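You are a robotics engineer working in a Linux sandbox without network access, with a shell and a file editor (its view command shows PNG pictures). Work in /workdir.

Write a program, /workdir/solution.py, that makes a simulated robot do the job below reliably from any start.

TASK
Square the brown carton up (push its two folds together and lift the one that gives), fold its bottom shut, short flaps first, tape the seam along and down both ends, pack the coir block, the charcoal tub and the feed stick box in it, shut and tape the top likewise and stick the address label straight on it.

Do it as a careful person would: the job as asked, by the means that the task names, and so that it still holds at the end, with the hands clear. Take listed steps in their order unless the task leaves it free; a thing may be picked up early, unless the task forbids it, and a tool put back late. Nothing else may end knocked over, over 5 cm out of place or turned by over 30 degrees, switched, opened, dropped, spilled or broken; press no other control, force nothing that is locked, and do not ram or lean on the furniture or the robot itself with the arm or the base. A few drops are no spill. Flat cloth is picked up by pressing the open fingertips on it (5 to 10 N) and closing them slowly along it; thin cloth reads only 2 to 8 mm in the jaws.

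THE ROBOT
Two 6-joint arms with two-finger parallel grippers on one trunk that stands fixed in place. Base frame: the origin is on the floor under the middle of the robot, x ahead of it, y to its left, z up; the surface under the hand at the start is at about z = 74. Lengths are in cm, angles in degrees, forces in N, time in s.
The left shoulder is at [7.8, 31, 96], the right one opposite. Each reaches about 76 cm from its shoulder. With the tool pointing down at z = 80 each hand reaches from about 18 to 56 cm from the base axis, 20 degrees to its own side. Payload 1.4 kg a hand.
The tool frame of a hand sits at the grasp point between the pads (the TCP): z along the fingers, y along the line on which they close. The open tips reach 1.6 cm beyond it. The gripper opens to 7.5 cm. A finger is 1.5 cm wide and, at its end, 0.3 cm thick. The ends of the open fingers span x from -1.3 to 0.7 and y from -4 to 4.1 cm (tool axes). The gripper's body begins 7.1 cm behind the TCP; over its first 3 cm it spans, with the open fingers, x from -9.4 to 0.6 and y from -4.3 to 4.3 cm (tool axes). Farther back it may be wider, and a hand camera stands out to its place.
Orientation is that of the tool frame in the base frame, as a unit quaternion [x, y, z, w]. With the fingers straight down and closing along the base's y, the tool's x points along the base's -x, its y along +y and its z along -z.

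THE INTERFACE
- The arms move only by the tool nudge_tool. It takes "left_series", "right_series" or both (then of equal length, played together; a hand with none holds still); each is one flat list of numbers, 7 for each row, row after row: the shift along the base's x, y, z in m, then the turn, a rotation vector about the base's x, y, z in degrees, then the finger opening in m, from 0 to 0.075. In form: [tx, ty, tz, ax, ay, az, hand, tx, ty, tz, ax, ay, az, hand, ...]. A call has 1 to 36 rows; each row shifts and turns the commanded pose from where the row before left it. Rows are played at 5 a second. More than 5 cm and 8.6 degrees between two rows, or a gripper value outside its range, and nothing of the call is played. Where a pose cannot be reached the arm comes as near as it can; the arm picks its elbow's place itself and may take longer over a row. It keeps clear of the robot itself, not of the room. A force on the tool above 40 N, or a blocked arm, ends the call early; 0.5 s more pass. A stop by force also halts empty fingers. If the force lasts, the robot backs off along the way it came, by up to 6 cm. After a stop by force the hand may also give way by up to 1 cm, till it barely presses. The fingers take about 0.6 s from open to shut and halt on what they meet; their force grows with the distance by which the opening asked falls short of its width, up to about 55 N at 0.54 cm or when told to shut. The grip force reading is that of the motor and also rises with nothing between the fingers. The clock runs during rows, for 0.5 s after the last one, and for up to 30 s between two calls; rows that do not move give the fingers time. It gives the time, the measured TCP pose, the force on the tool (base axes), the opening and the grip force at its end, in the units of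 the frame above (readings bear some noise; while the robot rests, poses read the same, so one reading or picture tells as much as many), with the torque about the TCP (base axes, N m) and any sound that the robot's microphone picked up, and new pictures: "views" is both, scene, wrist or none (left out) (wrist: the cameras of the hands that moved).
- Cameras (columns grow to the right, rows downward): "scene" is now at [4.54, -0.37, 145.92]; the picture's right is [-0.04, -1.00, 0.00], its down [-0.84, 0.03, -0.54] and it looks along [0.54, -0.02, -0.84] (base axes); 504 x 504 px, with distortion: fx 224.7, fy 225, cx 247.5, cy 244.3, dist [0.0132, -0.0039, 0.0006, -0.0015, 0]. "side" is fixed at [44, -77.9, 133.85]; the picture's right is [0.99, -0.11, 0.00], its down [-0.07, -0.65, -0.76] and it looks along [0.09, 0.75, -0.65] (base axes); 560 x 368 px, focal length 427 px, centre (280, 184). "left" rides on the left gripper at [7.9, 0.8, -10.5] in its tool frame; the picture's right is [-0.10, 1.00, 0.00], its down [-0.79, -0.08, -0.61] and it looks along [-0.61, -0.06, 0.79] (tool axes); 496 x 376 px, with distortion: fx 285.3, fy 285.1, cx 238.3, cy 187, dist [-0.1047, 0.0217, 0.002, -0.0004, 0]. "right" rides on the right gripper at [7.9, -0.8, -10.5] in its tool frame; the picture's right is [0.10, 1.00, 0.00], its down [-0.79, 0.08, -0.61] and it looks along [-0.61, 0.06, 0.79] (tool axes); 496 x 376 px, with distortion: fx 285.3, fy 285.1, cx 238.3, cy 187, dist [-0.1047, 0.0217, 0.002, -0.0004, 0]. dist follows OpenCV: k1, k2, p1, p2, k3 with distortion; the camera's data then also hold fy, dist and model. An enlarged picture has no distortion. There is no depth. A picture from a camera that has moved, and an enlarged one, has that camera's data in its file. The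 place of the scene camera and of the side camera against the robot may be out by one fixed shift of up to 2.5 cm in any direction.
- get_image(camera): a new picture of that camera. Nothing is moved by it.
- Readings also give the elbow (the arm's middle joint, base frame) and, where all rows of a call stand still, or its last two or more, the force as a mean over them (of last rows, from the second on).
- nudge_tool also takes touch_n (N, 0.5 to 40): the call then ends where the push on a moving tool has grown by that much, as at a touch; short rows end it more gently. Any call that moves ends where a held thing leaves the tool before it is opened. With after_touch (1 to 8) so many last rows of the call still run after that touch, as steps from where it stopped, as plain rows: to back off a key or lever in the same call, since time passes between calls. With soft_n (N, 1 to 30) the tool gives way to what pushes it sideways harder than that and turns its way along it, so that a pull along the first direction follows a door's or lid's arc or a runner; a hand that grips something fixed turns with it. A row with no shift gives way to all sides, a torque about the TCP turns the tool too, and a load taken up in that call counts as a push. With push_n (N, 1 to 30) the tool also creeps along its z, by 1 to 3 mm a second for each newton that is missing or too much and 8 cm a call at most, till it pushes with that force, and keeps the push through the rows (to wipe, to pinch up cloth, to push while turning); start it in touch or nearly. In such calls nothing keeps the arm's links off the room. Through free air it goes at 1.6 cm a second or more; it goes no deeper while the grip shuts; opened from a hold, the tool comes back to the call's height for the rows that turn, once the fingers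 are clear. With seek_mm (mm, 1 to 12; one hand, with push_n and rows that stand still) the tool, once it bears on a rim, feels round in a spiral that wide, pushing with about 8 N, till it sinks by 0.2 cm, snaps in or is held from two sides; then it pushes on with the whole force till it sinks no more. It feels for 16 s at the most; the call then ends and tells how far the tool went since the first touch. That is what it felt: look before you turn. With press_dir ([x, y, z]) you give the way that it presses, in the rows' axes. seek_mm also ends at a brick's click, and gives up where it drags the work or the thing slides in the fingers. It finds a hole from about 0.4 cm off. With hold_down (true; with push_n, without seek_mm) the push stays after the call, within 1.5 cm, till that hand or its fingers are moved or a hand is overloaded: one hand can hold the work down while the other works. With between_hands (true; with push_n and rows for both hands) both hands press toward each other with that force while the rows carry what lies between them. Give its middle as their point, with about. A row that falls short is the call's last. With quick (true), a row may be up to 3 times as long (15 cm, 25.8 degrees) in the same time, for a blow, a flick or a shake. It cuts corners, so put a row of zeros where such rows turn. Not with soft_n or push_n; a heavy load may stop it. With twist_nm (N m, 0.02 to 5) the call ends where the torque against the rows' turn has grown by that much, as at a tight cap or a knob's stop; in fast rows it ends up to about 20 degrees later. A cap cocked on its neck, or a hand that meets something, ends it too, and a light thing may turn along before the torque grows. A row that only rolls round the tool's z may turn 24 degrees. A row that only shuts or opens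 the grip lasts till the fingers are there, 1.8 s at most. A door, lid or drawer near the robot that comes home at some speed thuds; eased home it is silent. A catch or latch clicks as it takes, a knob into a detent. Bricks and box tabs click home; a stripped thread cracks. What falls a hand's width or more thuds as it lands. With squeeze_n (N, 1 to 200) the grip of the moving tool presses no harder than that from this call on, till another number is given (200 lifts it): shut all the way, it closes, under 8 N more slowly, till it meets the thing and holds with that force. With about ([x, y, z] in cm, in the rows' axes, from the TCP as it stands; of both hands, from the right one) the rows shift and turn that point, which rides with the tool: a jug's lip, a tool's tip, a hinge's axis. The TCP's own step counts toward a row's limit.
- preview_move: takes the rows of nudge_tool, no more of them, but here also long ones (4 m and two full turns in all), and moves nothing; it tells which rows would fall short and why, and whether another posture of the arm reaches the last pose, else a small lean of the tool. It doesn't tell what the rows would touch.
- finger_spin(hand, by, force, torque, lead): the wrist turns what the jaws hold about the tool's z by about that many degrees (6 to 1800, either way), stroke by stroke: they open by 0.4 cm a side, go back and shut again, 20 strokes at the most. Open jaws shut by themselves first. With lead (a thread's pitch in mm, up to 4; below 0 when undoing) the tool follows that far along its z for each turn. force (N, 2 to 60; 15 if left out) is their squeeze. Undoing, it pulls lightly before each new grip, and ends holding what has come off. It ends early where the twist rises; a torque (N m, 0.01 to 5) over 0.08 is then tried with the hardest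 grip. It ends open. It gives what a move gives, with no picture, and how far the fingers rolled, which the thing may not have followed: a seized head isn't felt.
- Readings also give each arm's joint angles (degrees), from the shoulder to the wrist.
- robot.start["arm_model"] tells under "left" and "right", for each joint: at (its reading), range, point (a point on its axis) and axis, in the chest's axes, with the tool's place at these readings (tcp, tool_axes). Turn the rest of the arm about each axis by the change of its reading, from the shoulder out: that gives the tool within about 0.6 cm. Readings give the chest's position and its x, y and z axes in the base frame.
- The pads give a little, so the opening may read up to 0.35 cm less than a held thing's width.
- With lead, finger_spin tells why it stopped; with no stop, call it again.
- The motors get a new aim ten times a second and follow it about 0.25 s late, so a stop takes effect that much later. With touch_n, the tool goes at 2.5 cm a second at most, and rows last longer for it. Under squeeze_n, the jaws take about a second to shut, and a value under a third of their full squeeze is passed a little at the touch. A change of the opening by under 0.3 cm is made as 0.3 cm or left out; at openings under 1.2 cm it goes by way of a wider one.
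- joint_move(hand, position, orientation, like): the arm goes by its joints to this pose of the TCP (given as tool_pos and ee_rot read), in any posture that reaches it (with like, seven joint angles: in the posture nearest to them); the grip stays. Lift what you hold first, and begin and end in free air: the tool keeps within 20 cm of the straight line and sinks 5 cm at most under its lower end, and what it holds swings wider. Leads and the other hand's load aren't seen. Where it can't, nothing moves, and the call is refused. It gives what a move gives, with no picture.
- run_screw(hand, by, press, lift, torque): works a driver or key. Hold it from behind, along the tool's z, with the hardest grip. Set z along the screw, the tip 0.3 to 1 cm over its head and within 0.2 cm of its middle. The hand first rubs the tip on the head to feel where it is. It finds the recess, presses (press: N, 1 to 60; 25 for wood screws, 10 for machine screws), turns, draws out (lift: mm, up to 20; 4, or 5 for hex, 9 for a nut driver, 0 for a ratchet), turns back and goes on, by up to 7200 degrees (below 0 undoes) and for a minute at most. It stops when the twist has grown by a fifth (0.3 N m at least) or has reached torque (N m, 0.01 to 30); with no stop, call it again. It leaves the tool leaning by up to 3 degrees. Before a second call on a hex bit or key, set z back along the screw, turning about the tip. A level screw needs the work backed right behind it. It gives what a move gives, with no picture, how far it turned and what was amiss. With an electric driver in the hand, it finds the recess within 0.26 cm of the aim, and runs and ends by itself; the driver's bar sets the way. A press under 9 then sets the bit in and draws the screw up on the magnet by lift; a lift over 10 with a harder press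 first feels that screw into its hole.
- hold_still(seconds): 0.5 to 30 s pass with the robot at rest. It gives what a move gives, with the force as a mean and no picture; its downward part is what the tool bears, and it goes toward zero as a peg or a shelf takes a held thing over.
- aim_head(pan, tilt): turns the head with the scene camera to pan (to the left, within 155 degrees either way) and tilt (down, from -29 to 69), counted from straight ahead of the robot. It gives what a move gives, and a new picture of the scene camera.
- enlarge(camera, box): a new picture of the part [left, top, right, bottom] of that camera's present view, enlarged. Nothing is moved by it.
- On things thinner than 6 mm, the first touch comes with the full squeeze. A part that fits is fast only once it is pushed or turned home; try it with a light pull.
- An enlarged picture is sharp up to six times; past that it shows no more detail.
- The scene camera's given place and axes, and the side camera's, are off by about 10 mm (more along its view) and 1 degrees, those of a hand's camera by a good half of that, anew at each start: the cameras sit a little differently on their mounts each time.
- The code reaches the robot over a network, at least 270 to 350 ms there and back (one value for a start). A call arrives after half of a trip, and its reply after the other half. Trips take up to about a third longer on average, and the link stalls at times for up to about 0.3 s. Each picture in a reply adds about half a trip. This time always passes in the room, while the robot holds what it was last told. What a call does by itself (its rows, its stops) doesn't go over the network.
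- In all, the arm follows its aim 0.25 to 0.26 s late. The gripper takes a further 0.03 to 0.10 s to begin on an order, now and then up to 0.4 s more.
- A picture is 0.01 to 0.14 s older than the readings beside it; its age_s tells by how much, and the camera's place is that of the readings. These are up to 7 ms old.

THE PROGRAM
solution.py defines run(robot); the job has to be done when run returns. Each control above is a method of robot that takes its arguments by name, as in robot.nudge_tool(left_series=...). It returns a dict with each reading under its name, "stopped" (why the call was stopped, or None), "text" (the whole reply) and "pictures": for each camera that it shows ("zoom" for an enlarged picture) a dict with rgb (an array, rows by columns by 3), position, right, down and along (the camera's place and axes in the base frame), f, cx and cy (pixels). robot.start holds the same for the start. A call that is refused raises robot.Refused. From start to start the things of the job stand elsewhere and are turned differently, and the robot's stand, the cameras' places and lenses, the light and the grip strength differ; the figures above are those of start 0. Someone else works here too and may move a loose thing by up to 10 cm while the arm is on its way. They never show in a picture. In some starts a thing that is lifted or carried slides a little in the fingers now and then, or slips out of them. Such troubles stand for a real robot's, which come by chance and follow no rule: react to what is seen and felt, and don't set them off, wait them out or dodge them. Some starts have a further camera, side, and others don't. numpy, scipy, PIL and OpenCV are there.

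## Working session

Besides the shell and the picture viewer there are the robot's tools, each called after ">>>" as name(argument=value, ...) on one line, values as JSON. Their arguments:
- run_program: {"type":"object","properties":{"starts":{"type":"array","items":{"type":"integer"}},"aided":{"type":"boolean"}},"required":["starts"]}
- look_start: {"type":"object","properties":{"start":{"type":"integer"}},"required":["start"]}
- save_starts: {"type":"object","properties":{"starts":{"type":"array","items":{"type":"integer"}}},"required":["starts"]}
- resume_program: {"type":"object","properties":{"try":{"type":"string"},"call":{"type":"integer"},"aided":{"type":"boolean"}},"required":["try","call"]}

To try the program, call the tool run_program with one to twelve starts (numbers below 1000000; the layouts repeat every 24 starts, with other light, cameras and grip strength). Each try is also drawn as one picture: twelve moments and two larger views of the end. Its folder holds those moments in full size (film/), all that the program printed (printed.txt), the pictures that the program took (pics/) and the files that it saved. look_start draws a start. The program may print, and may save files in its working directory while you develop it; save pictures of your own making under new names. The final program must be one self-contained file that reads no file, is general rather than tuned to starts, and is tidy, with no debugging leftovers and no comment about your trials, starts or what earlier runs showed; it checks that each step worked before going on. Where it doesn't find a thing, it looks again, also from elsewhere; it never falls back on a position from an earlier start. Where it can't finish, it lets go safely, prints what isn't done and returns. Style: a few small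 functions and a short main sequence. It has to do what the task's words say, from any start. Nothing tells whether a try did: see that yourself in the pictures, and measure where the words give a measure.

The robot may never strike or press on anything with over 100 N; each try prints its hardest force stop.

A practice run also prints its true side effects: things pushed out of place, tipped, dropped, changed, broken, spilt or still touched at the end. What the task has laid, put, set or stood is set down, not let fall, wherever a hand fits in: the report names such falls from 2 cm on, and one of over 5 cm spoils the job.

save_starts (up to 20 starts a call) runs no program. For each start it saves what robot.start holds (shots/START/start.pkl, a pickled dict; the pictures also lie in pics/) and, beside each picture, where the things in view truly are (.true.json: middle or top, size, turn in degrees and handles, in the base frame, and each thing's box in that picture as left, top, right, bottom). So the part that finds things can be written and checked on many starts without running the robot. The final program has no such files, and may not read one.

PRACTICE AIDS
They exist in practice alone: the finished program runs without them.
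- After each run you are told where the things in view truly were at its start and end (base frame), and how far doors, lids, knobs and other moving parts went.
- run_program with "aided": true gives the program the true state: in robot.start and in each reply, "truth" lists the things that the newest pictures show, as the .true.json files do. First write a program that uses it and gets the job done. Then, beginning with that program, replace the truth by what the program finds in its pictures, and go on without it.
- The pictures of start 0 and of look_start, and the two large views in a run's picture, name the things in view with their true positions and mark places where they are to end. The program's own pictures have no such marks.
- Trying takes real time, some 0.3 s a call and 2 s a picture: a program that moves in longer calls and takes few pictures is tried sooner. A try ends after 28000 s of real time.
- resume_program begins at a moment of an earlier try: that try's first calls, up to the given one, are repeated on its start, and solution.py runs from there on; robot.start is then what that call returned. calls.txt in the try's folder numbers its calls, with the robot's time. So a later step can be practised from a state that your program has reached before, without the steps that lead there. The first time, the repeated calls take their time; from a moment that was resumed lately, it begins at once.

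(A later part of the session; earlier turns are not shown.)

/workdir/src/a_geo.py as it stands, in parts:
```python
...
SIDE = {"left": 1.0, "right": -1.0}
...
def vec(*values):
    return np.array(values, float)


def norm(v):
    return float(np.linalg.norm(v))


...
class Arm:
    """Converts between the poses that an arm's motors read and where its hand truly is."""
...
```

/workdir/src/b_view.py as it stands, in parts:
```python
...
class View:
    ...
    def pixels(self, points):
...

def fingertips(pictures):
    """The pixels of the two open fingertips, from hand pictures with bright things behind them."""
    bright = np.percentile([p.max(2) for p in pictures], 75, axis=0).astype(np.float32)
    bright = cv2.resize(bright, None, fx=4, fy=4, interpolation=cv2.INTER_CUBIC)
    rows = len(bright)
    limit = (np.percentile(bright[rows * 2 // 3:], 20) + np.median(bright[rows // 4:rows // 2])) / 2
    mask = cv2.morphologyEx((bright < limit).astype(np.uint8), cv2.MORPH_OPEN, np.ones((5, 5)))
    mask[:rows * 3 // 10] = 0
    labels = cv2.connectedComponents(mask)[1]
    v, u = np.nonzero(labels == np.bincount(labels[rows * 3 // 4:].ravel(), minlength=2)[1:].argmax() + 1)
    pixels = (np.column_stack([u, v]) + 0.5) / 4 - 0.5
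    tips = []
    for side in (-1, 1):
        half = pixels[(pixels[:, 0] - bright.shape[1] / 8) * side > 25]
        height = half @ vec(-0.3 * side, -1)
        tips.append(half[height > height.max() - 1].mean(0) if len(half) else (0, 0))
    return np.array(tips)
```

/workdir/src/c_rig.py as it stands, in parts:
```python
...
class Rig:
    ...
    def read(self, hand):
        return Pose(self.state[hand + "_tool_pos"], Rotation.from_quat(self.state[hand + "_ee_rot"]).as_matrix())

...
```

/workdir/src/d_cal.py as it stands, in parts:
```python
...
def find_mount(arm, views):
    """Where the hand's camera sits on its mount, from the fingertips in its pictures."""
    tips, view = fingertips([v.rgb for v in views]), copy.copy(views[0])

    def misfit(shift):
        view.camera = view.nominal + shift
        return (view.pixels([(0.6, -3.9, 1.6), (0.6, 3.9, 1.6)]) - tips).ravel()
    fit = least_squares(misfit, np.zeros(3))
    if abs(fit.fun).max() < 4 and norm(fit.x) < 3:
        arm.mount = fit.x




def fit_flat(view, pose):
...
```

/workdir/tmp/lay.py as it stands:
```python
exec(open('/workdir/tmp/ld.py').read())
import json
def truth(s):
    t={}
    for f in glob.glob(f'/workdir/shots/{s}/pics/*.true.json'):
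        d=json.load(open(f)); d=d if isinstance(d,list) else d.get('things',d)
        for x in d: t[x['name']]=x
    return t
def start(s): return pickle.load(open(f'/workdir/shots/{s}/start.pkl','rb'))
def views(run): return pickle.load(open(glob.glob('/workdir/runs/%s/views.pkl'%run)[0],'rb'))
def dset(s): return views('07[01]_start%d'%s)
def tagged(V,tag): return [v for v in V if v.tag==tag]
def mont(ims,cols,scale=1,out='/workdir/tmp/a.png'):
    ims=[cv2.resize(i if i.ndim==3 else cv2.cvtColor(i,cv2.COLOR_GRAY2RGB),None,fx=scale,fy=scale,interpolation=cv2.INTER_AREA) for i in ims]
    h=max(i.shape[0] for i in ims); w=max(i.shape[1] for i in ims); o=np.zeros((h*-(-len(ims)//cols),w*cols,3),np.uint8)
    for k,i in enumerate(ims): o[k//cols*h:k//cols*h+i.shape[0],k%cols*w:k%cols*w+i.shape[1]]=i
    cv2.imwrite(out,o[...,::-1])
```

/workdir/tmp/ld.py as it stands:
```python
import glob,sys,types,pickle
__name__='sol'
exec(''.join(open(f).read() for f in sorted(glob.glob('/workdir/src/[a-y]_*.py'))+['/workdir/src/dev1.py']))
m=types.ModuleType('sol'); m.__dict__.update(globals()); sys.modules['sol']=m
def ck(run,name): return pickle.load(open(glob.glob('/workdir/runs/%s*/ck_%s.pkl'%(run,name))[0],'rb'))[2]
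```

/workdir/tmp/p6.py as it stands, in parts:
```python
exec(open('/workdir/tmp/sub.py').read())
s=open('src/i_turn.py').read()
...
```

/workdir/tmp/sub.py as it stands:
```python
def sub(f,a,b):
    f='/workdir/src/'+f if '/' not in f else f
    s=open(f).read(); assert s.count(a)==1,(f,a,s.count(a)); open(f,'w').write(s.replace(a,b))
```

```bash
cd /workdir && cat > tmp/m2.py <<'E'
exec(open('/workdir/tmp/lay.py').read())
ims=[]
for run,h in (('090_start87','right'),('090_start82','left'),('084_start6','right'),('088_start70','left')):
    V=[v for v in views(run) if v.source==h and 'calibrate' in v.tag]
    for n in range(1,len(V)+1):
        tips=fingertips([v.rgb for v in V[:n]]); view=copy.copy(V[0])
        def misfit(shift):
            view.camera = view.nominal + shift
            return (view.pixels([(0.6, -3.9, 1.6), (0.6, 3.9, 1.6)]) - tips).ravel()
        fit=least_squares(misfit,np.zeros(3)); print(run,n,tips.ravel().round(1),fit.x.round(2),fit.fun.round(1))
    b=np.percentile([v.rgb for v in V],75,axis=0).astype(np.uint8)
    for t in tips: cv2.circle(b,tuple(t.round().astype(int)),3,(255,0,0),1)
    view.camera=view.nominal
    for t in view.pixels([(0.6, -3.9, 1.6), (0.6, 3.9, 1.6)]): cv2.circle(b,tuple(t.round().astype(int)),3,(0,255,0),1)
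    ims.append(b)
mont(ims,2,1.3)
E
python tmp/m2.py
```

```text
090_start87 1 [142.4 147.7   0.    0. ] [ 1138043.02  1992224.06 -3550213.53] [-71.2 -73.9  71.2  73.9]
090_start87 2 [142.5 147.8   0.    0. ] [ 1129773.05  1976120.64 -3522885.66] [-71.3 -73.9  71.3  73.9]
090_start87 3 [  0.    0.  314.  162.6] [-5.24  2.47  5.52] [ -2.9  68.9   8.2 -69. ]
090_start87 4 [142.5 147.8   0.    0. ] [ 1134198.67  1983884.99 -3536617.63] [-71.3 -73.9  71.3  73.9]
090_start87 5 [142.5 147.8   0.    0. ] [ 1147305.26  2007403.81 -3577741.5 ] [-71.2 -73.9  71.2  73.9]
090_start87 6 [142.5 147.8   0.    0. ] [ 1134157.1   1984042.75 -3536542.46] [-71.2 -73.9  71.2  73.9]
090_start87 7 [142.5 147.8   0.    0. ] [ 1279736.25  2238842.75 -3990645.85] [-71.2 -73.9  71.2  73.9]
090_start82 1 [  0.    0.  283.3 141. ] [-5.36  2.27  3.99] [ 15.5  91.8  -7.4 -83.3]
090_start82 2 [  0.    0.  308.8 159.1] [-5.27  1.72  4.78] [ 16.5 102.   -7.4 -92.2]
090_start82 3 [  0.    0.  308.8 159.1] [-5.27  1.72  4.78] [ 16.5 102.   -7.4 -92.2]
090_start82 4 [  0.    0.  308.7 159.1] [-5.27  1.72  4.78] [ 16.5 102.   -7.4 -92.2]
090_start82 5 [  0.    0.  308.5 159.2] [-5.27  1.73  4.78] [ 16.5 102.   -7.4 -92.2]
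090_start82 6 [  0.    0.  308.5 159.1] [-5.27  1.73  4.77] [ 16.5 102.   -7.4 -92.2]
090_start82 7 [  0.    0.  308.5 159.2] [-5.27  1.73  4.77] [ 16.5 102.   -7.4 -92.2]
084_start6 1 [  0.    0.  320.4 127.2] [-5.58  2.46  5.34] [ -2.   50.9   6.5 -51.2]
084_start6 2 [140.1 151.7   0.    0. ] [ 1165201.95  1996598.   -3519342.46] [-70.  -75.8  70.   75.8]
084_start6 3 [140.  151.6   0.    0. ] [ 1169513.63  2004921.54 -3532795.23] [-70.  -75.8  70.   75.8]
084_start6 4 [  0.    0.  317.1 165.3] [-5.2   2.46  5.58] [ -3.   70.1   8.4 -70.3]
084_start6 5 [140.1 151.6   0.    0. ] [ 1314591.38  2252657.25 -3971496.04] [-70.1 -75.8  70.1  75.8]
084_start6 6 [140.1 151.6   0.    0. ] [ 1232507.37  2112944.94 -3725089.76] [-70.1 -75.8  70.1  75.8]
084_start6 7 [140.2 151.6   0.    0. ] [ 1309653.86  2244750.31 -3958013.99] [-70.1 -75.8  70.1  75.8]
088_start70 1 [206.5 162.  320.8 152.7] [ 3.08 -1.45 -4.38] [-0. -0.  0.  0.]
088_start70 2 [174.2 164.6 320.8 152.5] [ 0.74 -0.41 -0.65] [ 0.  0. -0. -0.]
088_start70 3 [174.2 164.5 320.7 152.5] [ 0.74 -0.41 -0.66] [-0. -0.  0.  0.]
088_start70 4 [174.3 164.5 320.6 152.5] [ 0.75 -0.41 -0.68] [-0. -0.  0.  0.]
088_start70 5 [174.3 164.5 320.7 152.3] [ 0.74 -0.41 -0.67] [-0.  -0.1  0.   0.1]
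088_start70 6 [174.4 164.6 320.6 152.3] [ 0.75 -0.41 -0.68] [-0.  -0.1  0.   0.1]
088_start70 7 [174.3 164.6 320.6 152.3] [ 0.74 -0.41 -0.68] [-0.  -0.1  0.   0.1]
```

View /workdir/tmp/a.png

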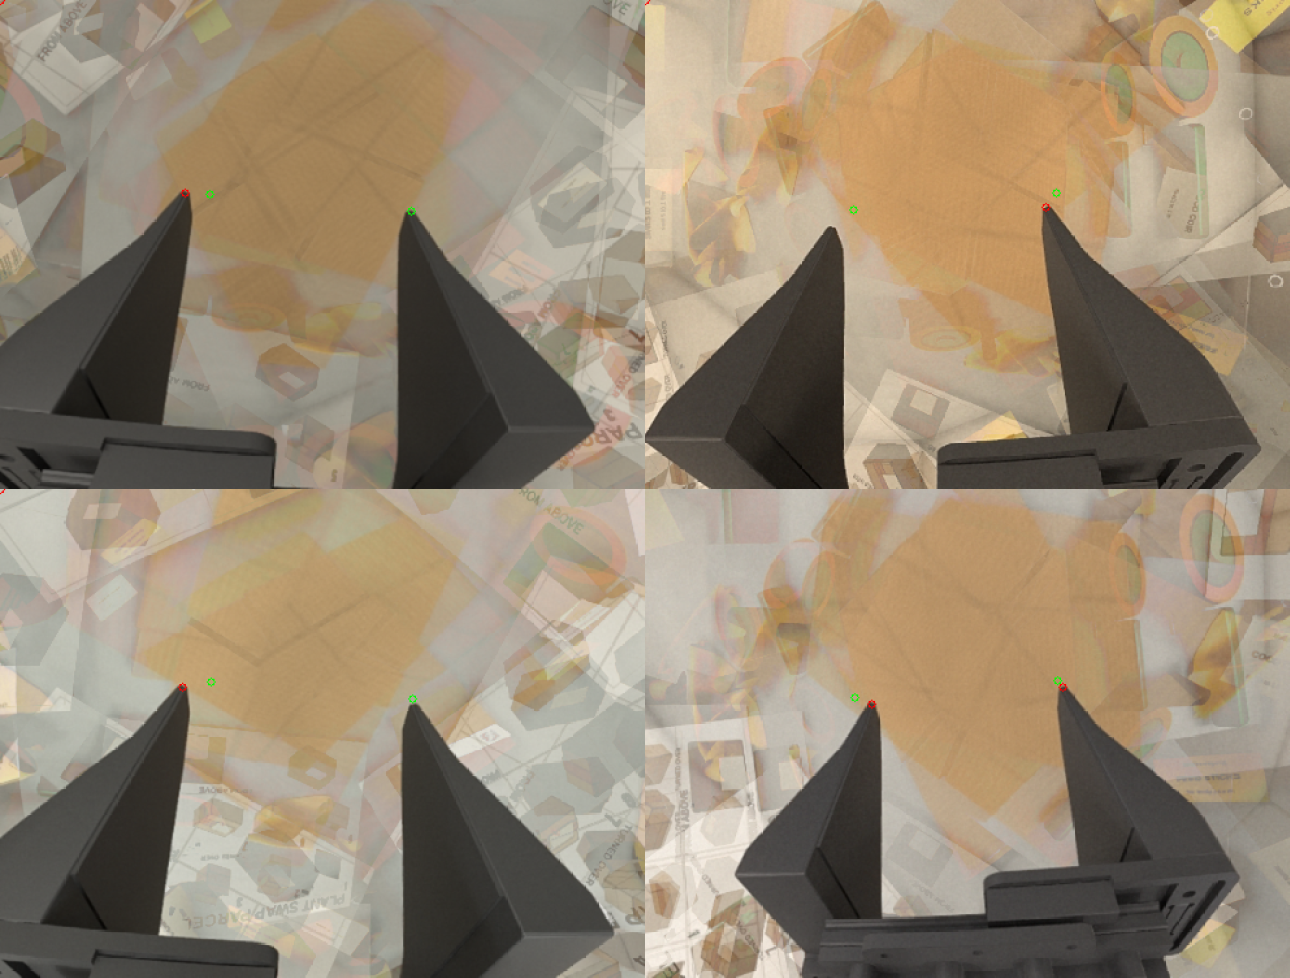

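```bash
cd /workdir && python - <<'E'
exec(open('tmp/sub.py').read())
sub('src/b_view.py','''    labels = cv2.connectedComponents(mask)[1]
    v, u = np.nonzero(labels == np.bincount(labels[rows * 3 // 4:].ravel(), minlength=2)[1:].argmax() + 1)
    pixels = (np.column_stack([u, v]) + 0.5) / 4 - 0.5
    tips = []
    for side in (-1, 1):
        half = pixels[(pixels[:, 0] - bright.shape[1] / 8) * side > 25]
        height = half @ vec(-0.3 * side, -1)
        tips.append(half[height > height.max() - 1].mean(0) if len(half) else (0, 0))
    return np.array(tips)
''','''    tips = []
    for side in (-1, 1):
        labels = cv2.connectedComponents(mask * ((np.arange(columns) - columns / 2) * side > 100))[1]
        v, u = np.nonzero(labels == np.bincount(labels[rows * 5 // 8:].ravel(), minlength=2)[1:].argmax() + 1)
        finger = (np.column_stack([u, v]) + 0.5) / 4 - 0.5
        height = finger @ vec(-0.3 * side, -1)
        tips.append(finger[height > height.max() - 1].mean(0) if len(finger) else (0, 0))
    return np.array(tips)
''')
sub('src/b_view.py',"    rows = len(bright)\n","    rows, columns = bright.shape\n")
E
cat tmp/sub.py; cat > tmp/m2.py <<'E'
exec(open('/workdir/tmp/lay.py').read())
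import os
ims=[]
for d in sorted(glob.glob('/workdir/runs/0[789]*_start*')):
  if not os.path.exists(d+'/views.pkl'): continue
  try: W=pickle.load(open(d+'/views.pkl','rb'))
  except Exception: continue
  o=os.path.basename(d)
  for h in SIDE:
    V=[v for v in W if v.source==h and 'calibrate' in v.tag][:7]
    if not V: continue
    R=[]
    for n in range(1,len(V)+1):
        tips=fingertips([v.rgb for v in V[:n]]); view=copy.copy(V[0])
        def misfit(shift):
            view.camera = view.nominal + shift
            return (view.pixels([(0.6, -3.9, 1.6), (0.6, 3.9, 1.6)]) - tips).ravel()
        fit=least_squares(misfit,np.zeros(3)); R.append((fit.x,abs(fit.fun).max()))
    dev=[norm(x-R[-1][0]) for x,_ in R]
    if max(dev)>0.15 or R[-1][1]>1 or norm(R[-1][0])>1.5: print(o,h,R[-1][0].round(2),round(R[-1][1],1),np.round(dev,1))
E
python tmp/m2.py
```

```text
def sub(f,a,b):
    f='/workdir/src/'+f if '/' not in f else f
    s=open(f).read(); assert s.count(a)==1,(f,a,s.count(a)); open(f,'w').write(s.replace(a,b))
072_start0 left [-0.34  0.32  0.15] 0.5 [3. 0. 0. 0. 0. 0. 0.]
072_start0 right [-0.8   0.16  0.8 ] 0.2 [6.  0.8 0.  0.  0.  0.  0. ]
072_start13 left [ 0.26 -0.4   0.37] 0.0 [5.7 5.7 0.  0.  0.  0.  0. ]
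072_start13 right [-0.36 -0.81  0.3 ] 0.1 [4.8 0.  0.  0.  0.  0.  0. ]
072_start4 left [-0.56  0.49 -0.65] 0.6 [7.6 0.  0.  0.  0.  0.  0. ]
073_start1 left [ 0.27 -0.22  0.47] 0.2 [7.4 0.  0.  0.  0.  0.  0. ]
073_start1 right [ 0.22  0.11 -0.15] 0.1 [2.1 0.  0.  0.  0.  0.  0. ]
073_start2 left [-0.15 -0.33 -0.26] 0.3 [1.6 0.  0.  0.  0.  0.  0. ]
073_start2 right [-0.62  0.42  0.64] 0.2 [5.2 0.  0.  0.1 3.1 0.  0. ]
073_start6 left [ 0.28 -0.71 -0.6 ] 0.4 [3.9 0.  0.  0.  0.  0.  0. ]
073_start6 right [-0.7   0.56  1.59] 0.2 [0.8 1.7 1.3 0.  0.  0.  0. ]
082_start0 left [-0.32  0.37  0.17] 0.6 [2.9 0.  0.  0.  0.  0.  0. ]
082_start0 right [-0.8   0.16  0.8 ] 0.2 [6.  0.8 0.  0.  0.  0.  0. ]
082_start1 right [ 0.21  0.07 -0.15] 0.2 [2.1 0.  0.  0.  0.  0.  0. ]
082_start2 left [-0.14 -0.32 -0.24] 0.5 [3.2 0.  0.  0.  0.  0.  0. ]
082_start2 right [-0.62  0.42  0.65] 0.3 [5.2 0.  0.  0.1 0.  0.  0. ]
082_start3 left [-0.43  0.49 -0.19] 0.8 [3.8 0.  0.  0.  0.  0.  0. ]
082_start3 right [-0.02  0.26 -0.08] 1.4 [6.1 0.  0.  0.  0.  0.  0. ]
082_start4 left [-0.61  0.49 -0.65] 0.4 [7.5 0.  0.  0.  0.  0.  0. ]
082_start6 left [ 0.19 -0.61 -0.66] 0.3 [3.4 0.  0.  0.  0.  0.  0. ]
082_start6 right [-0.7   0.56  1.58] 0.2 [0.8 1.7 1.4 0.  0.  0.  0. ]
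084_start10 left [-0.36  0.38 -0.12] 0.4 [5.7 0.1 0.  0.  0.  0.  0. ]
084_start11 left [-0.3   0.11 -0.07] 0.0 [4.8 0.  0.  0.  0.  0.  0. ]
084_start12 left [-0.43 -0.06  0.18] 0.2 [1.1 0.  0.  0.  0.  0.  0. ]
084_start12 right [-0.61  0.29  0.07] 0.1 [4.4 0.  0.  0.  0.  0.  0. ]
084_start13 left [ 0.28 -0.41  0.35] 0.2 [5.7 5.1 0.  0.  0.  0.  0. ]
084_start13 right [-0.37 -0.78  0.3 ] 0.3 [4.6 0.  0.  0.  0.  0.  0. ]
084_start14 left [-0.97 -0.29  1.3 ] 0.5 [0.  4.5 0.  0.  0.  0.  0. ]
084_start14 right [-1.15  0.72  0.79] 0.8 [0.9 0.  0.  0.  0.  0.  0. ]
084_start16 left [-0.5  -0.85  0.28] 0.0 [2.4 0.  0.  0.  0.  0.  0. ]
084_start16 right [ 1.52 -0.23 -0.69] 0.0 [0. 0. 0. 0. 0. 0. 0.]
084_start17 left [-0.51 -0.15  0.63] 1.2 [0.  0.  6.1 0.  0.  0.  0. ]
084_start17 right [ 0.47 -0.22 -0.3 ] 0.6 [4.7 0.  0.  0.  0.  0.  0. ]
084_start18 left [ 0.27  0.35 -0.76] 1.0 [5.9 0.  0.  0.  0.  0.  0. ]
084_start18 right [0.   0.81 0.8 ] 0.4 [4.1 0.  0.  0.  0.  0.  0. ]
084_start6 left [ 0.19 -0.7  -0.69] 0.3 [3.4 0.  0.  0.  0.  0.  0. ]
084_start6 right [-0.7   0.56  1.58] 0.2 [0.8 1.7 1.4 0.  0.  0.  0. ]
084_start8 left [ 0.23 -0.27 -0.19] 0.5 [6.3 0.  0.  0.  0.  0.  0. ]
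084_start8 right [0.59 0.04 0.24] 0.1 [0.  0.  0.  8.3 7.4 7.1 0. ]
086_start24 left [-0.39  0.11  0.6 ] 0.1 [3.1 0.  0.  0.  0.  0.  0. ]
086_start24 right [-0.1  -0.53  0.67] 0.4 [6.4 0.4 0.  0.  0.  0.  0. ]
086_start25 left [-0.19 -0.03  0.46] 0.5 [7.2 0.  0.  0.  0.  0.  0. ]
086_start25 right [ 0.69  0.06 -0.84] 0.2 [0.  3.8 0.  0.  0.  0.  0. ]
086_start26 left [ 0.43 -0.41 -0.27] 0.6 [1.9 0.  0.  0.  0.  0.  0. ]
086_start27 right [0.04 0.3  0.57] 0.2 [0.  1.  0.1 0.  0.  0.  0. ]
086_start28 left [ 0.26 -0.27 -0.12] 0.4 [5.4 0.  0.  0.  0.  0.  0. ]
086_start43 right [-0.5  -0.01 -0.05] 0.8 [3.5 0.  0.  0.  0.  0.  0. ]
086_start44 left [-0.51  0.41  0.44] 0.1 [8.2 0.  0.  0.  0.  0.  0. ]
086_start46 left [-0.12  0.45 -0.24] 0.2 [6.5 0.  0.  0.  0.  0.  0. ]
086_start47 left [-0.49  0.82  0.75] 0.1 [3.1 0.  0.  0.  0.  0.  0. ]
087_start24 left [-0.4   0.12  0.6 ] 0.0 [3.2 6.  0.  0.  0.  0.  0. ]
087_start24 right [-0.14 -0.53  0.68] 0.5 [6.2 0.4 0.  0.  0.  0.  0. ]
087_start26 left [ 0.41 -0.43 -0.22] 0.5 [2. 0. 0. 0. 0. 0. 0.]
087_start43 left [-0.35  0.34  0.43] 0.3 [0.  4.8 0.  0.  0.  0.  0. ]
087_start43 right [-0.5   0.   -0.05] 0.8 [3.7 0.  0.  0.  0.  0.  0. ]
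088_start67 right [-0.05  0.1  -0.22] 0.4 [1.5 0.  0.  0.  0.  0.  0. ]
088_start68 left [0.33 0.82 0.07] 0.8 [1.6 0.  0.  0.  0.  0.  0. ]
088_start68 right [ 0.33 -0.07  0.05] 0.8 [0.  1.8 0.4 0.  0.  0.  0. ]
088_start70 left [ 0.74 -0.41 -0.68] 0.1 [4.5 0.  0.  0.  0.  0.  0. ]
088_start71 left [ 0.4  -0.75  0.09] 0.9 [2.9 0.  0.  0.  0.  0.  0. ]
088_start72 left [-0.93 -0.13  0.55] 0.0 [3.5 0.  0.  0.  0.  0.  0. ]
088_start72 right [0.04 0.63 0.61] 0.1 [3.6 0.  0.  0.  0.  0.  0. ]
088_start73 left [-0.43 -0.73  0.5 ] 0.1 [3.7 0.  0.  0.  0.  0.  0. ]
088_start73 right [ 1.04  0.51 -0.85] 0.1 [2.6 0.  0.  0.  0.  0.  0. ]
088_start74 left [-0.27 -0.11  0.04] 0.3 [5.4 0.  0.  0.  0.  0.  0. ]
088_start74 right [-0.03 -0.49 -0.19] 1.2 [5.5 0.  0.  0.  0.  0.  0. ]
088_start75 left [0.52 0.36 0.22] 0.9 [2.6 0.  0.  0.  0.  0.  0. ]
088_start76 left [-0.54 -0.2  -0.12] 0.0 [5.8 0.  0.  0.  0.  0.  0. ]
088_start76 right [ 1.06  0.5  -0.16] 0.4 [3.5 3.6 0.  0.  0.  0.  0. ]
088_start78 left [-0.07 -0.39  0.11] 0.2 [4. 0. 0. 0. 0. 0. 0.]
088_start78 right [ 0.27 -0.19 -0.77] 0.7 [0.9 0.  0.  0.  0.  0.  0. ]
090_start82 left [-0.01  0.58  1.03] 0.9 [2.4 0.  0.  0.  0.  0.  0. ]
090_start82 right [ 1.23  0.14 -1.32] 0.1 [6.5 6.9 8.9 0.  0.  0.  0. ]
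```

```bash
cd /workdir && cat > tmp/m3.py <<'E'
exec(open('/workdir/tmp/lay.py').read())
ims=[]
for run,h,n in (('084_start8','right',5),('073_start2','right',5),('084_start17','left',3),('090_start82','right',3),('084_start6','right',3),('084_start13','left',2)):
    V=[v for v in views(run) if v.source==h and 'calibrate' in v.tag][:n]
    tips=fingertips([v.rgb for v in V]); view=copy.copy(V[0])
    bright=np.percentile([v.rgb.max(2) for v in V],75,axis=0); rows=len(bright)
    limit=(np.percentile(bright[rows * 2 // 3:], 20) + np.median(bright[rows // 4:rows // 2])) / 2
    b=np.percentile([v.rgb for v in V],75,axis=0).astype(np.uint8); b[bright<limit,2]=160
    for t in tips: cv2.circle(b,tuple(t.round().astype(int)),4,(255,0,0),1)
    ims.append(b); print(limit,np.percentile(bright[rows * 2 // 3:], 20))
mont(ims,3,0.9)
E
python tmp/m3.py
```

```text
119.0 55.0
143.0 65.0
125.0 51.5
113.25 55.5
111.75 50.0
93.125 33.5
```

View /workdir/tmp/a.png

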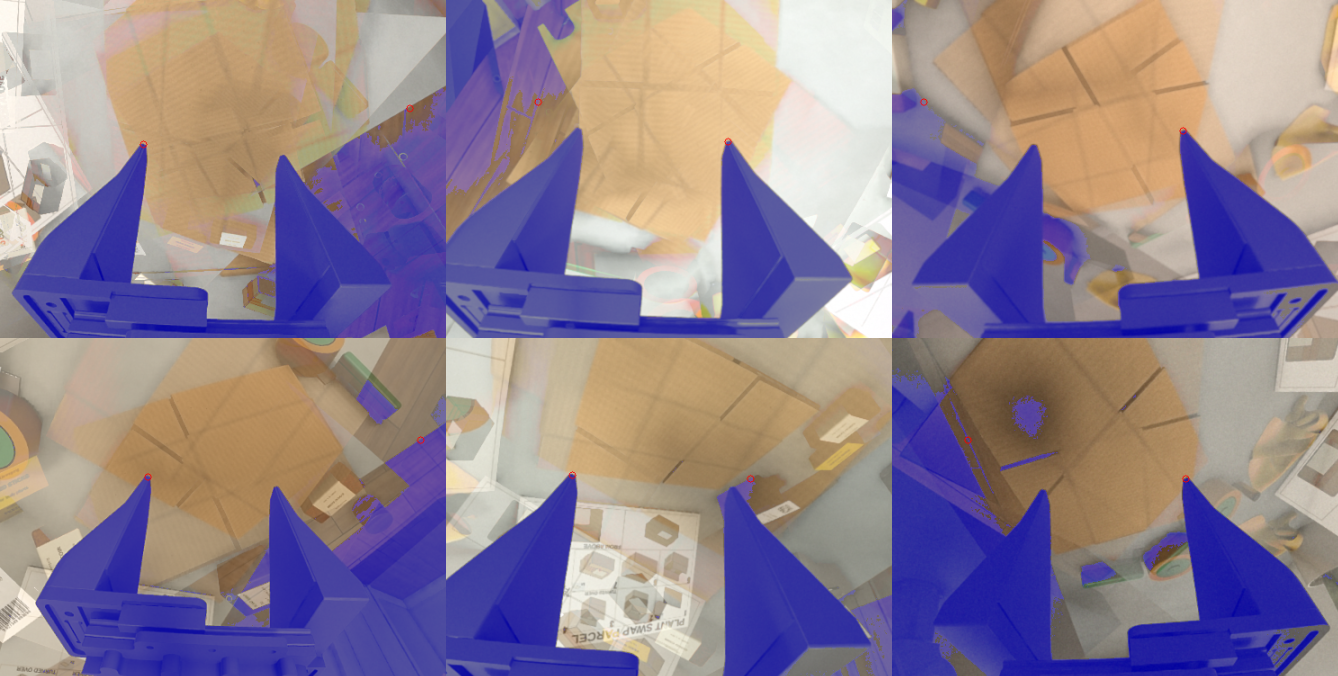

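```bash
cd /workdir && cp src/b_view.py /tmp/b_view_old.py && python - <<'E'
import re
s=open('src/b_view.py').read()
a=s.index('def fingertips')
s=s[:a]+'''def fingertip(pictures, near, side):
    """The pixel of an open fingertip near a given one, from hand pictures with bright things behind it."""
    left, top = np.int32(near) - (50, 45)
    bright = np.percentile([p[top:top + 120, left:left + 100].max(2) for p in pictures], 90, axis=0)
    bright = cv2.resize(np.float32(bright), None, fx=4, fy=4, interpolation=cv2.INTER_CUBIC)
    limit = (np.percentile(bright[-80:], 20) + np.median(bright[:120])) / 2
    labels = cv2.connectedComponents(cv2.morphologyEx(np.uint8(bright < limit), cv2.MORPH_OPEN, np.ones((5, 5))))[1]
    v, u = np.nonzero(labels == np.bincount(labels[-40:].ravel(), minlength=2)[1:].argmax() + 1)
    finger = (np.column_stack([u, v]) + 0.5) / 4 - 0.5 + (left, top)
    height = finger @ vec(-0.3 * side, -1)
    return finger[height > height.max() - 1].mean(0) if len(finger) else vec(0, 0)
'''
open('src/b_view.py','w').write(s)
exec(open('tmp/sub.py').read())
sub('src/d_cal.py','''    tips, view = fingertips([v.rgb for v in views]), copy.copy(views[0])

    def misfit(shift):
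        view.camera = view.nominal + shift
        return (view.pixels([(0.6, -3.9, 1.6), (0.6, 3.9, 1.6)]) - tips).ravel()
    fit = least_squares(misfit, np.zeros(3))
    if abs(fit.fun).max() < 4 and norm(fit.x) < 3:
        arm.mount = fit.x



''','''    view = copy.copy(views[0])

    def tips(shift):
        view.camera = view.nominal + shift
        return view.pixels([(0.6, -3.9, 1.6), (0.6, 3.9, 1.6)])
    seen = [fingertip([v.rgb for v in views], near, side) for near, side in zip(tips(0), (-1, 1))]
    fit = least_squares(lambda shift: (tips(shift) - seen).ravel(), np.zeros(3))
    if abs(fit.fun).max() < 3 and norm(fit.x) < 3:
        arm.mount = fit.x

''')
E
cat > tmp/m2.py <<'E'
exec(open('/workdir/tmp/lay.py').read())
import os
D=[]
for d in sorted(glob.glob('/workdir/runs/0[789]*_start*')):
  if not os.path.exists(d+'/views.pkl') or not os.path.exists(d+'/ck_0.pkl'): continue
  try: W=pickle.load(open(d+'/views.pkl','rb')); job=pickle.load(open(d+'/ck_0.pkl','rb'))[2]
  except Exception: continue
  o=os.path.basename(d)
  for h in SIDE:
    V=[v for v in W if v.source==h and 'calibrate' in v.tag][:7]
    if not V: continue
    R=[]
    for n in range(1,len(V)+1):
        a=Arm(h); find_mount(a,V[:n]); R.append(a.mount)
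    dev=[norm(x-R[-1]) for x in R]; old=job.rig.arms[h].mount
    if old.any(): D.append(R[-1]-old)
    if max(dev[2:])>0.15 or norm(old-R[-1])>0.15: print(o,h,R[-1].round(2),old.round(2),np.round(dev,1))
print(len(D),np.mean(D,0),np.std(D,0))
E
python tmp/m2.py
```

```text
073_start6 right [-0.7   0.56  1.59] [0. 0. 0.] [0.  1.8 1.8 0.  0.  0.  0. ]
082_start6 right [-0.69  0.56  1.57] [0. 0. 0.] [0.  1.8 1.8 0.  0.  0.  0. ]
084_start6 right [-0.69  0.56  1.57] [0. 0. 0.] [0.  1.8 1.8 0.  0.  0.  0. ]
088_start68 right [ 0.33 -0.08  0.04] [ 0.33 -0.07  0.05] [0.  0.3 0.3 0.  0.  0.  0. ]
090_start82 left [-0.01  0.58  1.02] [0. 0. 0.] [1.2 0.  0.  0.  0.  0.  0. ]
090_start87 right [-0.66  0.54  1.15] [0. 0. 0.] [0. 0. 0. 0. 0. 0. 0.]
109 [ 0.   -0.   -0.01] [0.01 0.   0.01]
```

```bash
cd /workdir && cat runs/089_start82/printed.txt; sed -n '92,125p' runs/089_start82/calls.txt | cut -c1-260; ls runs/089_start82/pics | tail -30 | tr '\n' ' '; sed -n '/def withdraw/,/^$/p;/def travel/,/^$/p' src/e_plan.py; grep -n "def let_go" -A8 src/*.py
```

```text
Trouble: a move was stopped in row 21 (left hand): the force on the tool passed its limit at 43 N (the readings are from after the stop).
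Trouble: a move was stopped in row 4 (right hand): the held thing left the tool.
Trouble: a move was stopped in row 23 (left hand): the force on the tool passed its limit at 46 N (the readings are from after the stop).
Trouble: a move was stopped in row 4 (right hand): the held thing left the tool.
Trouble: a move was stopped in row 25 (left hand): the force on the tool passed its limit at 44 N (the readings are from after the stop).
Trouble: a move was stopped in row 4 (right hand): the held thing left the tool.
Trouble: a move was stopped in row 9 (right hand): the held thing left the tool.
Not done: square the carton up; stand it bottom up; fold the bottom's short flaps; fold the bottom's long flaps; tape the bottom; turn the carton upright; pack the coir block; pack the feed stick box; pack the charcoal tub; fold the top's short flaps; fold the top's long flaps; tape the top; put the tape gun back; lay the label on; press the label on.
92 282.3 s nudge_tool
93 285.8 s nudge_tool
94 286.1 s enlarge
95 293.2 s nudge_tool
96 296.3 s nudge_tool
97 296.6 s enlarge
98 302.5 s nudge_tool
99 306.4 s nudge_tool
100 306.8 s enlarge
101 310.1 s nudge_tool
102 315.0 s nudge_tool
103 316.4 s nudge_tool
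104 318.6 s nudge_tool
105 320.0 s nudge_tool
106 321.3 s nudge_tool
107 322.7 s nudge_tool
108 323.8 s nudge_tool
109 328.6 s nudge_tool
110 332.5 s nudge_tool
111 332.8 s enlarge
112 334.0 s enlarge
113 340.7 s nudge_tool
114 344.6 s nudge_tool
115 345.0 s enlarge
116 348.3 s nudge_tool
117 353.6 s nudge_tool
118 355.1 s nudge_tool
119 357.3 s nudge_tool
120 359.0 s nudge_tool
121 360.0 s nudge_tool
122 361.5 s nudge_tool
123 362.5 s nudge_tool
124 367.5 s nudge_tool
125 371.8 s nudge_tool
142_zoom.json 142_zoom.png 143_zoom.json 143_zoom.png 147_zoom.json 147_zoom.png 159_zoom.json 159_zoom.png 160_zoom.json 160_zoom.png 164_zoom.json 164_zoom.png 176_zoom.json 176_zoom.png 177_zoom.json 177_zoom.png 178_zoom.json 178_zoom.png 180_right.json 180_right.png 192_zoom.json 192_zoom.png 193_zoom.json 193_zoom.png 194_zoom.json 194_zoom.png 197_right.json 197_right.png 206_zoom.json 206_zoom.png     def travel(self, hand, goal, width=None, speed=4.5, rest=0, slack=2.0):
        """Takes the hand to within slack of the goal; its opening changes on the way, where there is the most room."""
        before = self.rig.width(hand)
        way = self.way(hand, goal, before if width is None else max(before, width))
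        legs = [(way, width, rest)]
        if width is not None and abs(width - before) > 0.5:
            boxes = self.boxes()
            rooms = [min(4, boxes.gaps(self.balls(hand, pose)).min()) for pose in [self.rig.aim(hand)] + way[:-1]]
            split = int(np.argmax(rooms))
            legs = [(way[:split], None, 0), (way[split:], width, rest)]
        for poses, grip, rows in legs:
            if poses:
                self.rig.move({hand: poses}, speed=speed, grip=grip, rest=rows)
        if self.rig.pose(hand).gap(goal)[0] > slack and norm(self.rig.force(hand)) < 12:
            self.rig.sent[hand] = self.rig.read(hand)
            self.rig.move({hand: goal}, rest=rest)
        if self.rig.pose(hand).gap(goal)[0] > 3:
            raise Failed("the %s hand did not get where it was sent" % hand)

    def withdraw(self, hand):
        """Takes a hand out of a tight place, upwards or back along its fingers, whichever is freer."""
        start, boxes, ways = self.rig.pose(hand), self.boxes(), []
        room = lambda pose: self.room(hand, pose, boxes)
        for direction in (Z, -start.axes[:, 2], unit(Z - start.axes[:, 2])):
            ways.append([start])
            while room(ways[-1][-1]) < 2 and len(ways[-1]) < 14 and self.rig.arms[hand].joints(ways[-1][-1])[1] > 3:
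                ways[-1].append(ways[-1][-1] + direction * 1.5)
        self.rig.move({hand: max(ways, key=lambda way: sum(min(0.3, room(pose)) - 0.4 for pose in way) + room(way[-1]))}, speed=1.5)
src/l_pack.py:41:def let_go(job, hand, width):
src/l_pack.py-42-    job.rig.set_grip(hand, width, squeeze_n=200)
src/l_pack.py-43-    job.release(hand)
src/l_pack.py-44-
src/l_pack.py-45-
src/l_pack.py-46-def set_down(job, hand, place):
src/l_pack.py-47-    name, grip = job.held[hand]
src/l_pack.py-48-    job.space.travel(hand, place @ grip + Z * 6, speed=3)
src/l_pack.py-49-    job.rig.move({hand: place @ grip + Z * (0.1 + 2 * abs(grip.axes[2, 1]))}, speed=0.8, rest=1)
```

```bash
cd /workdir && grep -A1 "bend_square" runs/090_start82/trace.txt | grep -v '^--' | cut -c1-230; for r in runs/08[48]_start*; do echo -n "$(basename $r) "; grep "bend_square" $r/trace.txt | grep " L tip.* R tip" | sed -n 2p | sed -e 's/.*L tip/L/' | cut -c1-150; done
```

```text
  #98 t326 bend_square:1529 trav. L tip[46.8 -5.3 80.6] lag[-0.1  0.   0.3] F[ 2. -1.  2.] w0.00
         C[ 45.  -23.2  -9.3  -0. ] roll 0 z 0.0 ang 31 
  #99 t330 bend_square:1530 trav. R tip[ 40.6 -41.4  83.6] lag[-0.1 -0.  -0. ] F[-1.  1.  1.] w3.00
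         C[ 45.  -23.2  -9.3  -0. ] roll 0 z 0.0 ang 31 
  #101 t334 bend_square:1532 _mv2. L tip[46.8 -5.9 75.4] lag[-0.1 -0.1  0.1] F[1. 1. 0.] w0.00 R tip[ 41.2 -38.1  81.9] lag[-0.2 -0.1  0. ] F[ 4. -3. -2.] w3.00
         C[ 45.  -23.2  -9.3  -0.1] roll 0 z 0.0 ang 31 
  #102 t341 bend_square:1535 _mv2. L tip[ 45.5 -12.7  75.1] lag[ 0.   0.4 -0.6] F[-0.  1. -0.] w0.00 R tip[ 42.8 -30.2  88.7] lag[ 0.  -0.6 -0.3] F[ 1. -3.  1.] w2.92
         C[ 45.3 -22.4  -7.8  -0.1] roll -1 z 0.0 ang 102 
  #103 t346 bend_square:1536 _mv2. R tip[ 42.9 -28.   87.5] lag[-0.1  0.3  0.3] F[ 2. -1.  2.] w2.94 L tip[47.7  0.1 91.2] lag[-0.2 -0.  -0.2] F[-1. -0. -1.] w0.00
         C[ 45.5 -20.9  -8.2  -0.1] roll -0 z 0.0 ang 113 
  #104 t351 bend_square:1538 _mv2. R tip[ 43.6 -22.5  84.3] lag[-0.3  0.6  1.3] F[ 0. -6. 13.] w2.86
         C[ 46.1 -16.9  -9.2  -0. ] roll -0 z 0.0 ang 135 
  #105 t356 bend_square:1539 _mv2. R tip[ 41.9 -36.   91.2] lag[ 0.2  0.  -0.1] F[-3.  2. -1.] w2.92
         C[ 45.1 -22.8  -9.2  -0. ] roll 0 z 0.1 ang 85 
084_start10 L[ 46.5 -13.3  75.1] lag[ 0.   0.3 -0.5] F[ 6. -3. -2.] w0.00 R tip[ 42.5 -30.2  88.8] lag[-0.1 -0.3 -0.2] F[ 2. -3.  1.] w2.92
084_start11 L[ 45.9 -17.5  75. ] lag[ 0.   0.4 -0.7] F[ 2. -0. -2.] w0.00 R tip[ 44.4 -34.7  88.9] lag[ 0.1 -0.3 -0.2] F[ 3. -4.  1.] w2.98
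084_start12 L[50.9 -5.  75.2] lag[ 0.4  0.3 -0.3] F[-3.  2.  0.] w0.00 R tip[ 42.  -19.9  88.9] lag[-0.2 -0.1 -0.1] F[-1. -1.  1.] w3.01
084_start13 L[ 43.8 -16.   75.1] lag[-0.1  0.3 -0.6] F[ 1.  1. -0.] w0.00 R tip[ 43.6 -33.3  88.9] lag[ 0.1 -0.2 -0.2] F[ 2. -3.  0.] w3.00
084_start14 L[ 45.4 -10.9  75.1] lag[-0.2  0.3 -0.7] F[-1.  2.  0.] w0.00 R tip[ 48.  -28.3  88.9] lag[ 0.5 -0.6 -0.2] F[ 4. -4.  2.] w3.00
084_start15 L[45.5 -7.6 75. ] lag[ 0.1  0.2 -0.7] F[1. 1. 0.] w0.00 R tip[ 45.4 -24.9  88.8] lag[ 0.  -0.3 -0.2] F[ 3. -2.  0.] w3.02
084_start16 L[ 52.  -18.8  75.1] lag[ 0.   0.6 -0.7] F[ 2.  2. -1.] w0.00 R tip[ 50.5 -36.4  88.8] lag[ 0.2 -0.6 -0.3] F[ 3. -5.  1.] w2.98
084_start17 L[43.2 -6.5 75.4] lag[ 0.2  0.3 -0.2] F[1. 2. 0.] w0.00 R tip[ 34.6 -21.6  88.9] lag[-0.1 -0.1 -0.1] F[-4. -1.  1.] w2.93
084_start18 L[ 46.1 -12.3  75.1] lag[-0.   0.5 -0.7] F[1. 1. 1.] w0.00 R tip[ 48.1 -29.7  89. ] lag[ 0.1 -0.4 -0.1] F[ 2. -2. -1.] w3.00
084_start6 L[ 46.5 -12.7  75.1] lag[ 0.1  0.4 -0.7] F[ 2.  0. -1.] w0.00 R tip[ 45.6 -30.2  88.7] lag[ 0.  -0.4 -0.3] F[-4.  1. -1.] w3.01
084_start8 L[ 45.6 -18.9  75.1] lag[ 0.1  0.3 -0.6] F[ 1.  1. -2.] w0.00 R tip[ 43.8 -36.3  88.9] lag[-0.  -0.6 -0.1] F[ 3. -3.  0.] w3.01
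084_start9 L[ 45.3 -14.5  75.1] lag[ 0.   0.4 -0.6] F[ 1.  0. -1.] w0.00 R tip[ 46.1 -31.9  88.9] lag[ 0.3 -0.4 -0.2] F[ 4. -5.  0.] w3.00
088_start67 L[ 45.7 -14.4  75.1] lag[ 0.   0.4 -0.7] F[ 2.  0. -0.] w0.00 R tip[ 45.8 -31.7  88.8] lag[ 0.  -0.2 -0.3] F[ 3. -3.  1.] w2.99
088_start68 L[ 49.3 -11.9  75.1] lag[-0.2  0.4 -0.7] F[ 0. -0.  0.] w0.00 R tip[ 51.8 -29.   89. ] lag[ 0.2 -0.2 -0.1] F[ 3. -2. -0.] w2.99
088_start69 088_start70 L[ 46.5 -18.2  74.9] lag[ 0.1  0.3 -0.8] F[ 2. -1. -2.] w0.00 R tip[ 45.2 -35.3  88.7] lag[ 0.1 -0.2 -0.3] F[ 2. -3. -0.] w2.99
088_start71 L[ 52.6 -21.3  75.1] lag[ 0.1  0.3 -0.6] F[ 4. -1. -0.] w0.00 R tip[ 51.2 -38.3  88.9] lag[ 0.  -0.3 -0.2] F[-4.  0. -1.] w3.01
088_start72 L[45.4 -9.8 75.1] lag[ 0.2  0.5 -0.6] F[-1.  2.  1.] w0.00 R tip[ 44.  -27.4  88.7] lag[-0.  -0.4 -0.3] F[ 3. -3.  1.] w2.97
088_start73 L[ 45.5 -12.5  75. ] lag[ 0.1  0.5 -0.7] F[0. 2. 1.] w0.00 R tip[ 45.3 -30.1  88.8] lag[ 0.3 -0.4 -0.2] F[ 2. -4.  0.] w3.01
088_start74 L[45.9 -5.1 75.2] lag[ 0.   0.4 -0.4] F[-2.  2.  1.] w0.00 R tip[ 44.2 -22.4  88.8] lag[-0.  -0.2 -0.2] F[ 2. -2.  1.] w2.90
088_start75 L[45.9 -0.7 74.9] lag[-0.3  0.5 -0.7] F[ 0.  1. -1.] w0.00 R tip[ 47.1 -18.2  88.9] lag[ 0.1 -0.3 -0.1] F[ 3. -2. -1.] w2.85
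088_start76 L[ 44.9 -13.9  75.1] lag[ 0.   0.7 -0.7] F[0. 1. 1.] w0.00 R tip[ 44.6 -31.6  88.8] lag[ 0.1 -0.3 -0.2] F[ 2. -4.  0.] w2.97
088_start77 L[43.  -7.  75.1] lag[-0.2  0.3 -0.7] F[-1.  1. -0.] w0.00 R tip[ 46.3 -23.9  89. ] lag[ 0.1 -0.2 -0. ] F[ 3. -2.  0.] w3.00
088_start78 L[ 42.8 -10.2  75.2] lag[-0.1  0.5 -0.6] F[-0.  2.  1.] w0.00 R tip[ 43.8 -27.5  89. ] lag[ 0.1 -0.1 -0.1] F[ 5. -4. -0.] w3.01
```

```bash
cd /workdir && ls runs/089_start82/pics | grep png | tr '\n' ' '; python - <<'E'
import cv2,glob,numpy as np
fs=sorted(glob.glob('runs/089_start82/film/*'))
print(fs)
E
```

```text
000_left.png 000_right.png 000_scene.png 000_side.png 002_scene.png 003_zoom.png 004_zoom.png 005_zoom.png 006_zoom.png 007_zoom.png 009_zoom.png 010_zoom.png 011_zoom.png 014_right.png 017_right.png 020_right.png 023_right.png 028_right.png 031_right.png 033_right.png 039_left.png 042_left.png 045_left.png 048_left.png 051_left.png 055_left.png 058_left.png 061_zoom.png 062_zoom.png 063_zoom.png 064_zoom.png 065_zoom.png 066_zoom.png 067_zoom.png 069_zoom.png 070_zoom.png 073_right.png 084_zoom.png 094_zoom.png 102_zoom.png 108_zoom.png 114_zoom.png 122_zoom.png 126_zoom.png 130_zoom.png 142_zoom.png 143_zoom.png 147_zoom.png 159_zoom.png 160_zoom.png 164_zoom.png 176_zoom.png 177_zoom.png 178_zoom.png 180_right.png 192_zoom.png 193_zoom.png 194_zoom.png 197_right.png 206_zoom.png ['runs/089_start82/film/00_0s.png', 'runs/089_start82/film/01_28s.png', 'runs/089_start82/film/02_50s.png', 'runs/089_start82/film/03_83s.png', 'runs/089_start82/film/04_101s.png', 'runs/089_start82/film/05_141s.png', 'runs/089_start82/film/06_166s.png', 'runs/089_start82/film/07_215s.png', 'runs/089_start82/film/08_256s.png', 'runs/089_start82/film/09_319s.png', 'runs/089_start82/film/10_380s.png',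 'runs/089_start82/film/11_477s.png']
```

```bash
cd /workdir && python - <<'E'
exec(open('/workdir/tmp/lay.py').read())
R='runs/089_start82/'
ims=[cv2.resize(cv2.imread(R+f)[...,::-1],(500,500)) if 'zoom' in f else cv2.resize(cv2.imread(R+f)[...,::-1],None,fx=500/cv2.imread(R+f).shape[1],fy=500/cv2.imread(R+f).shape[1]) for f in ('pics/126_zoom.png','pics/130_zoom.png','film/09_319s.png','pics/142_zoom.png','pics/147_zoom.png','film/10_380s.png')]
mont(ims,3,1)
E
```

```text
(no output)
```

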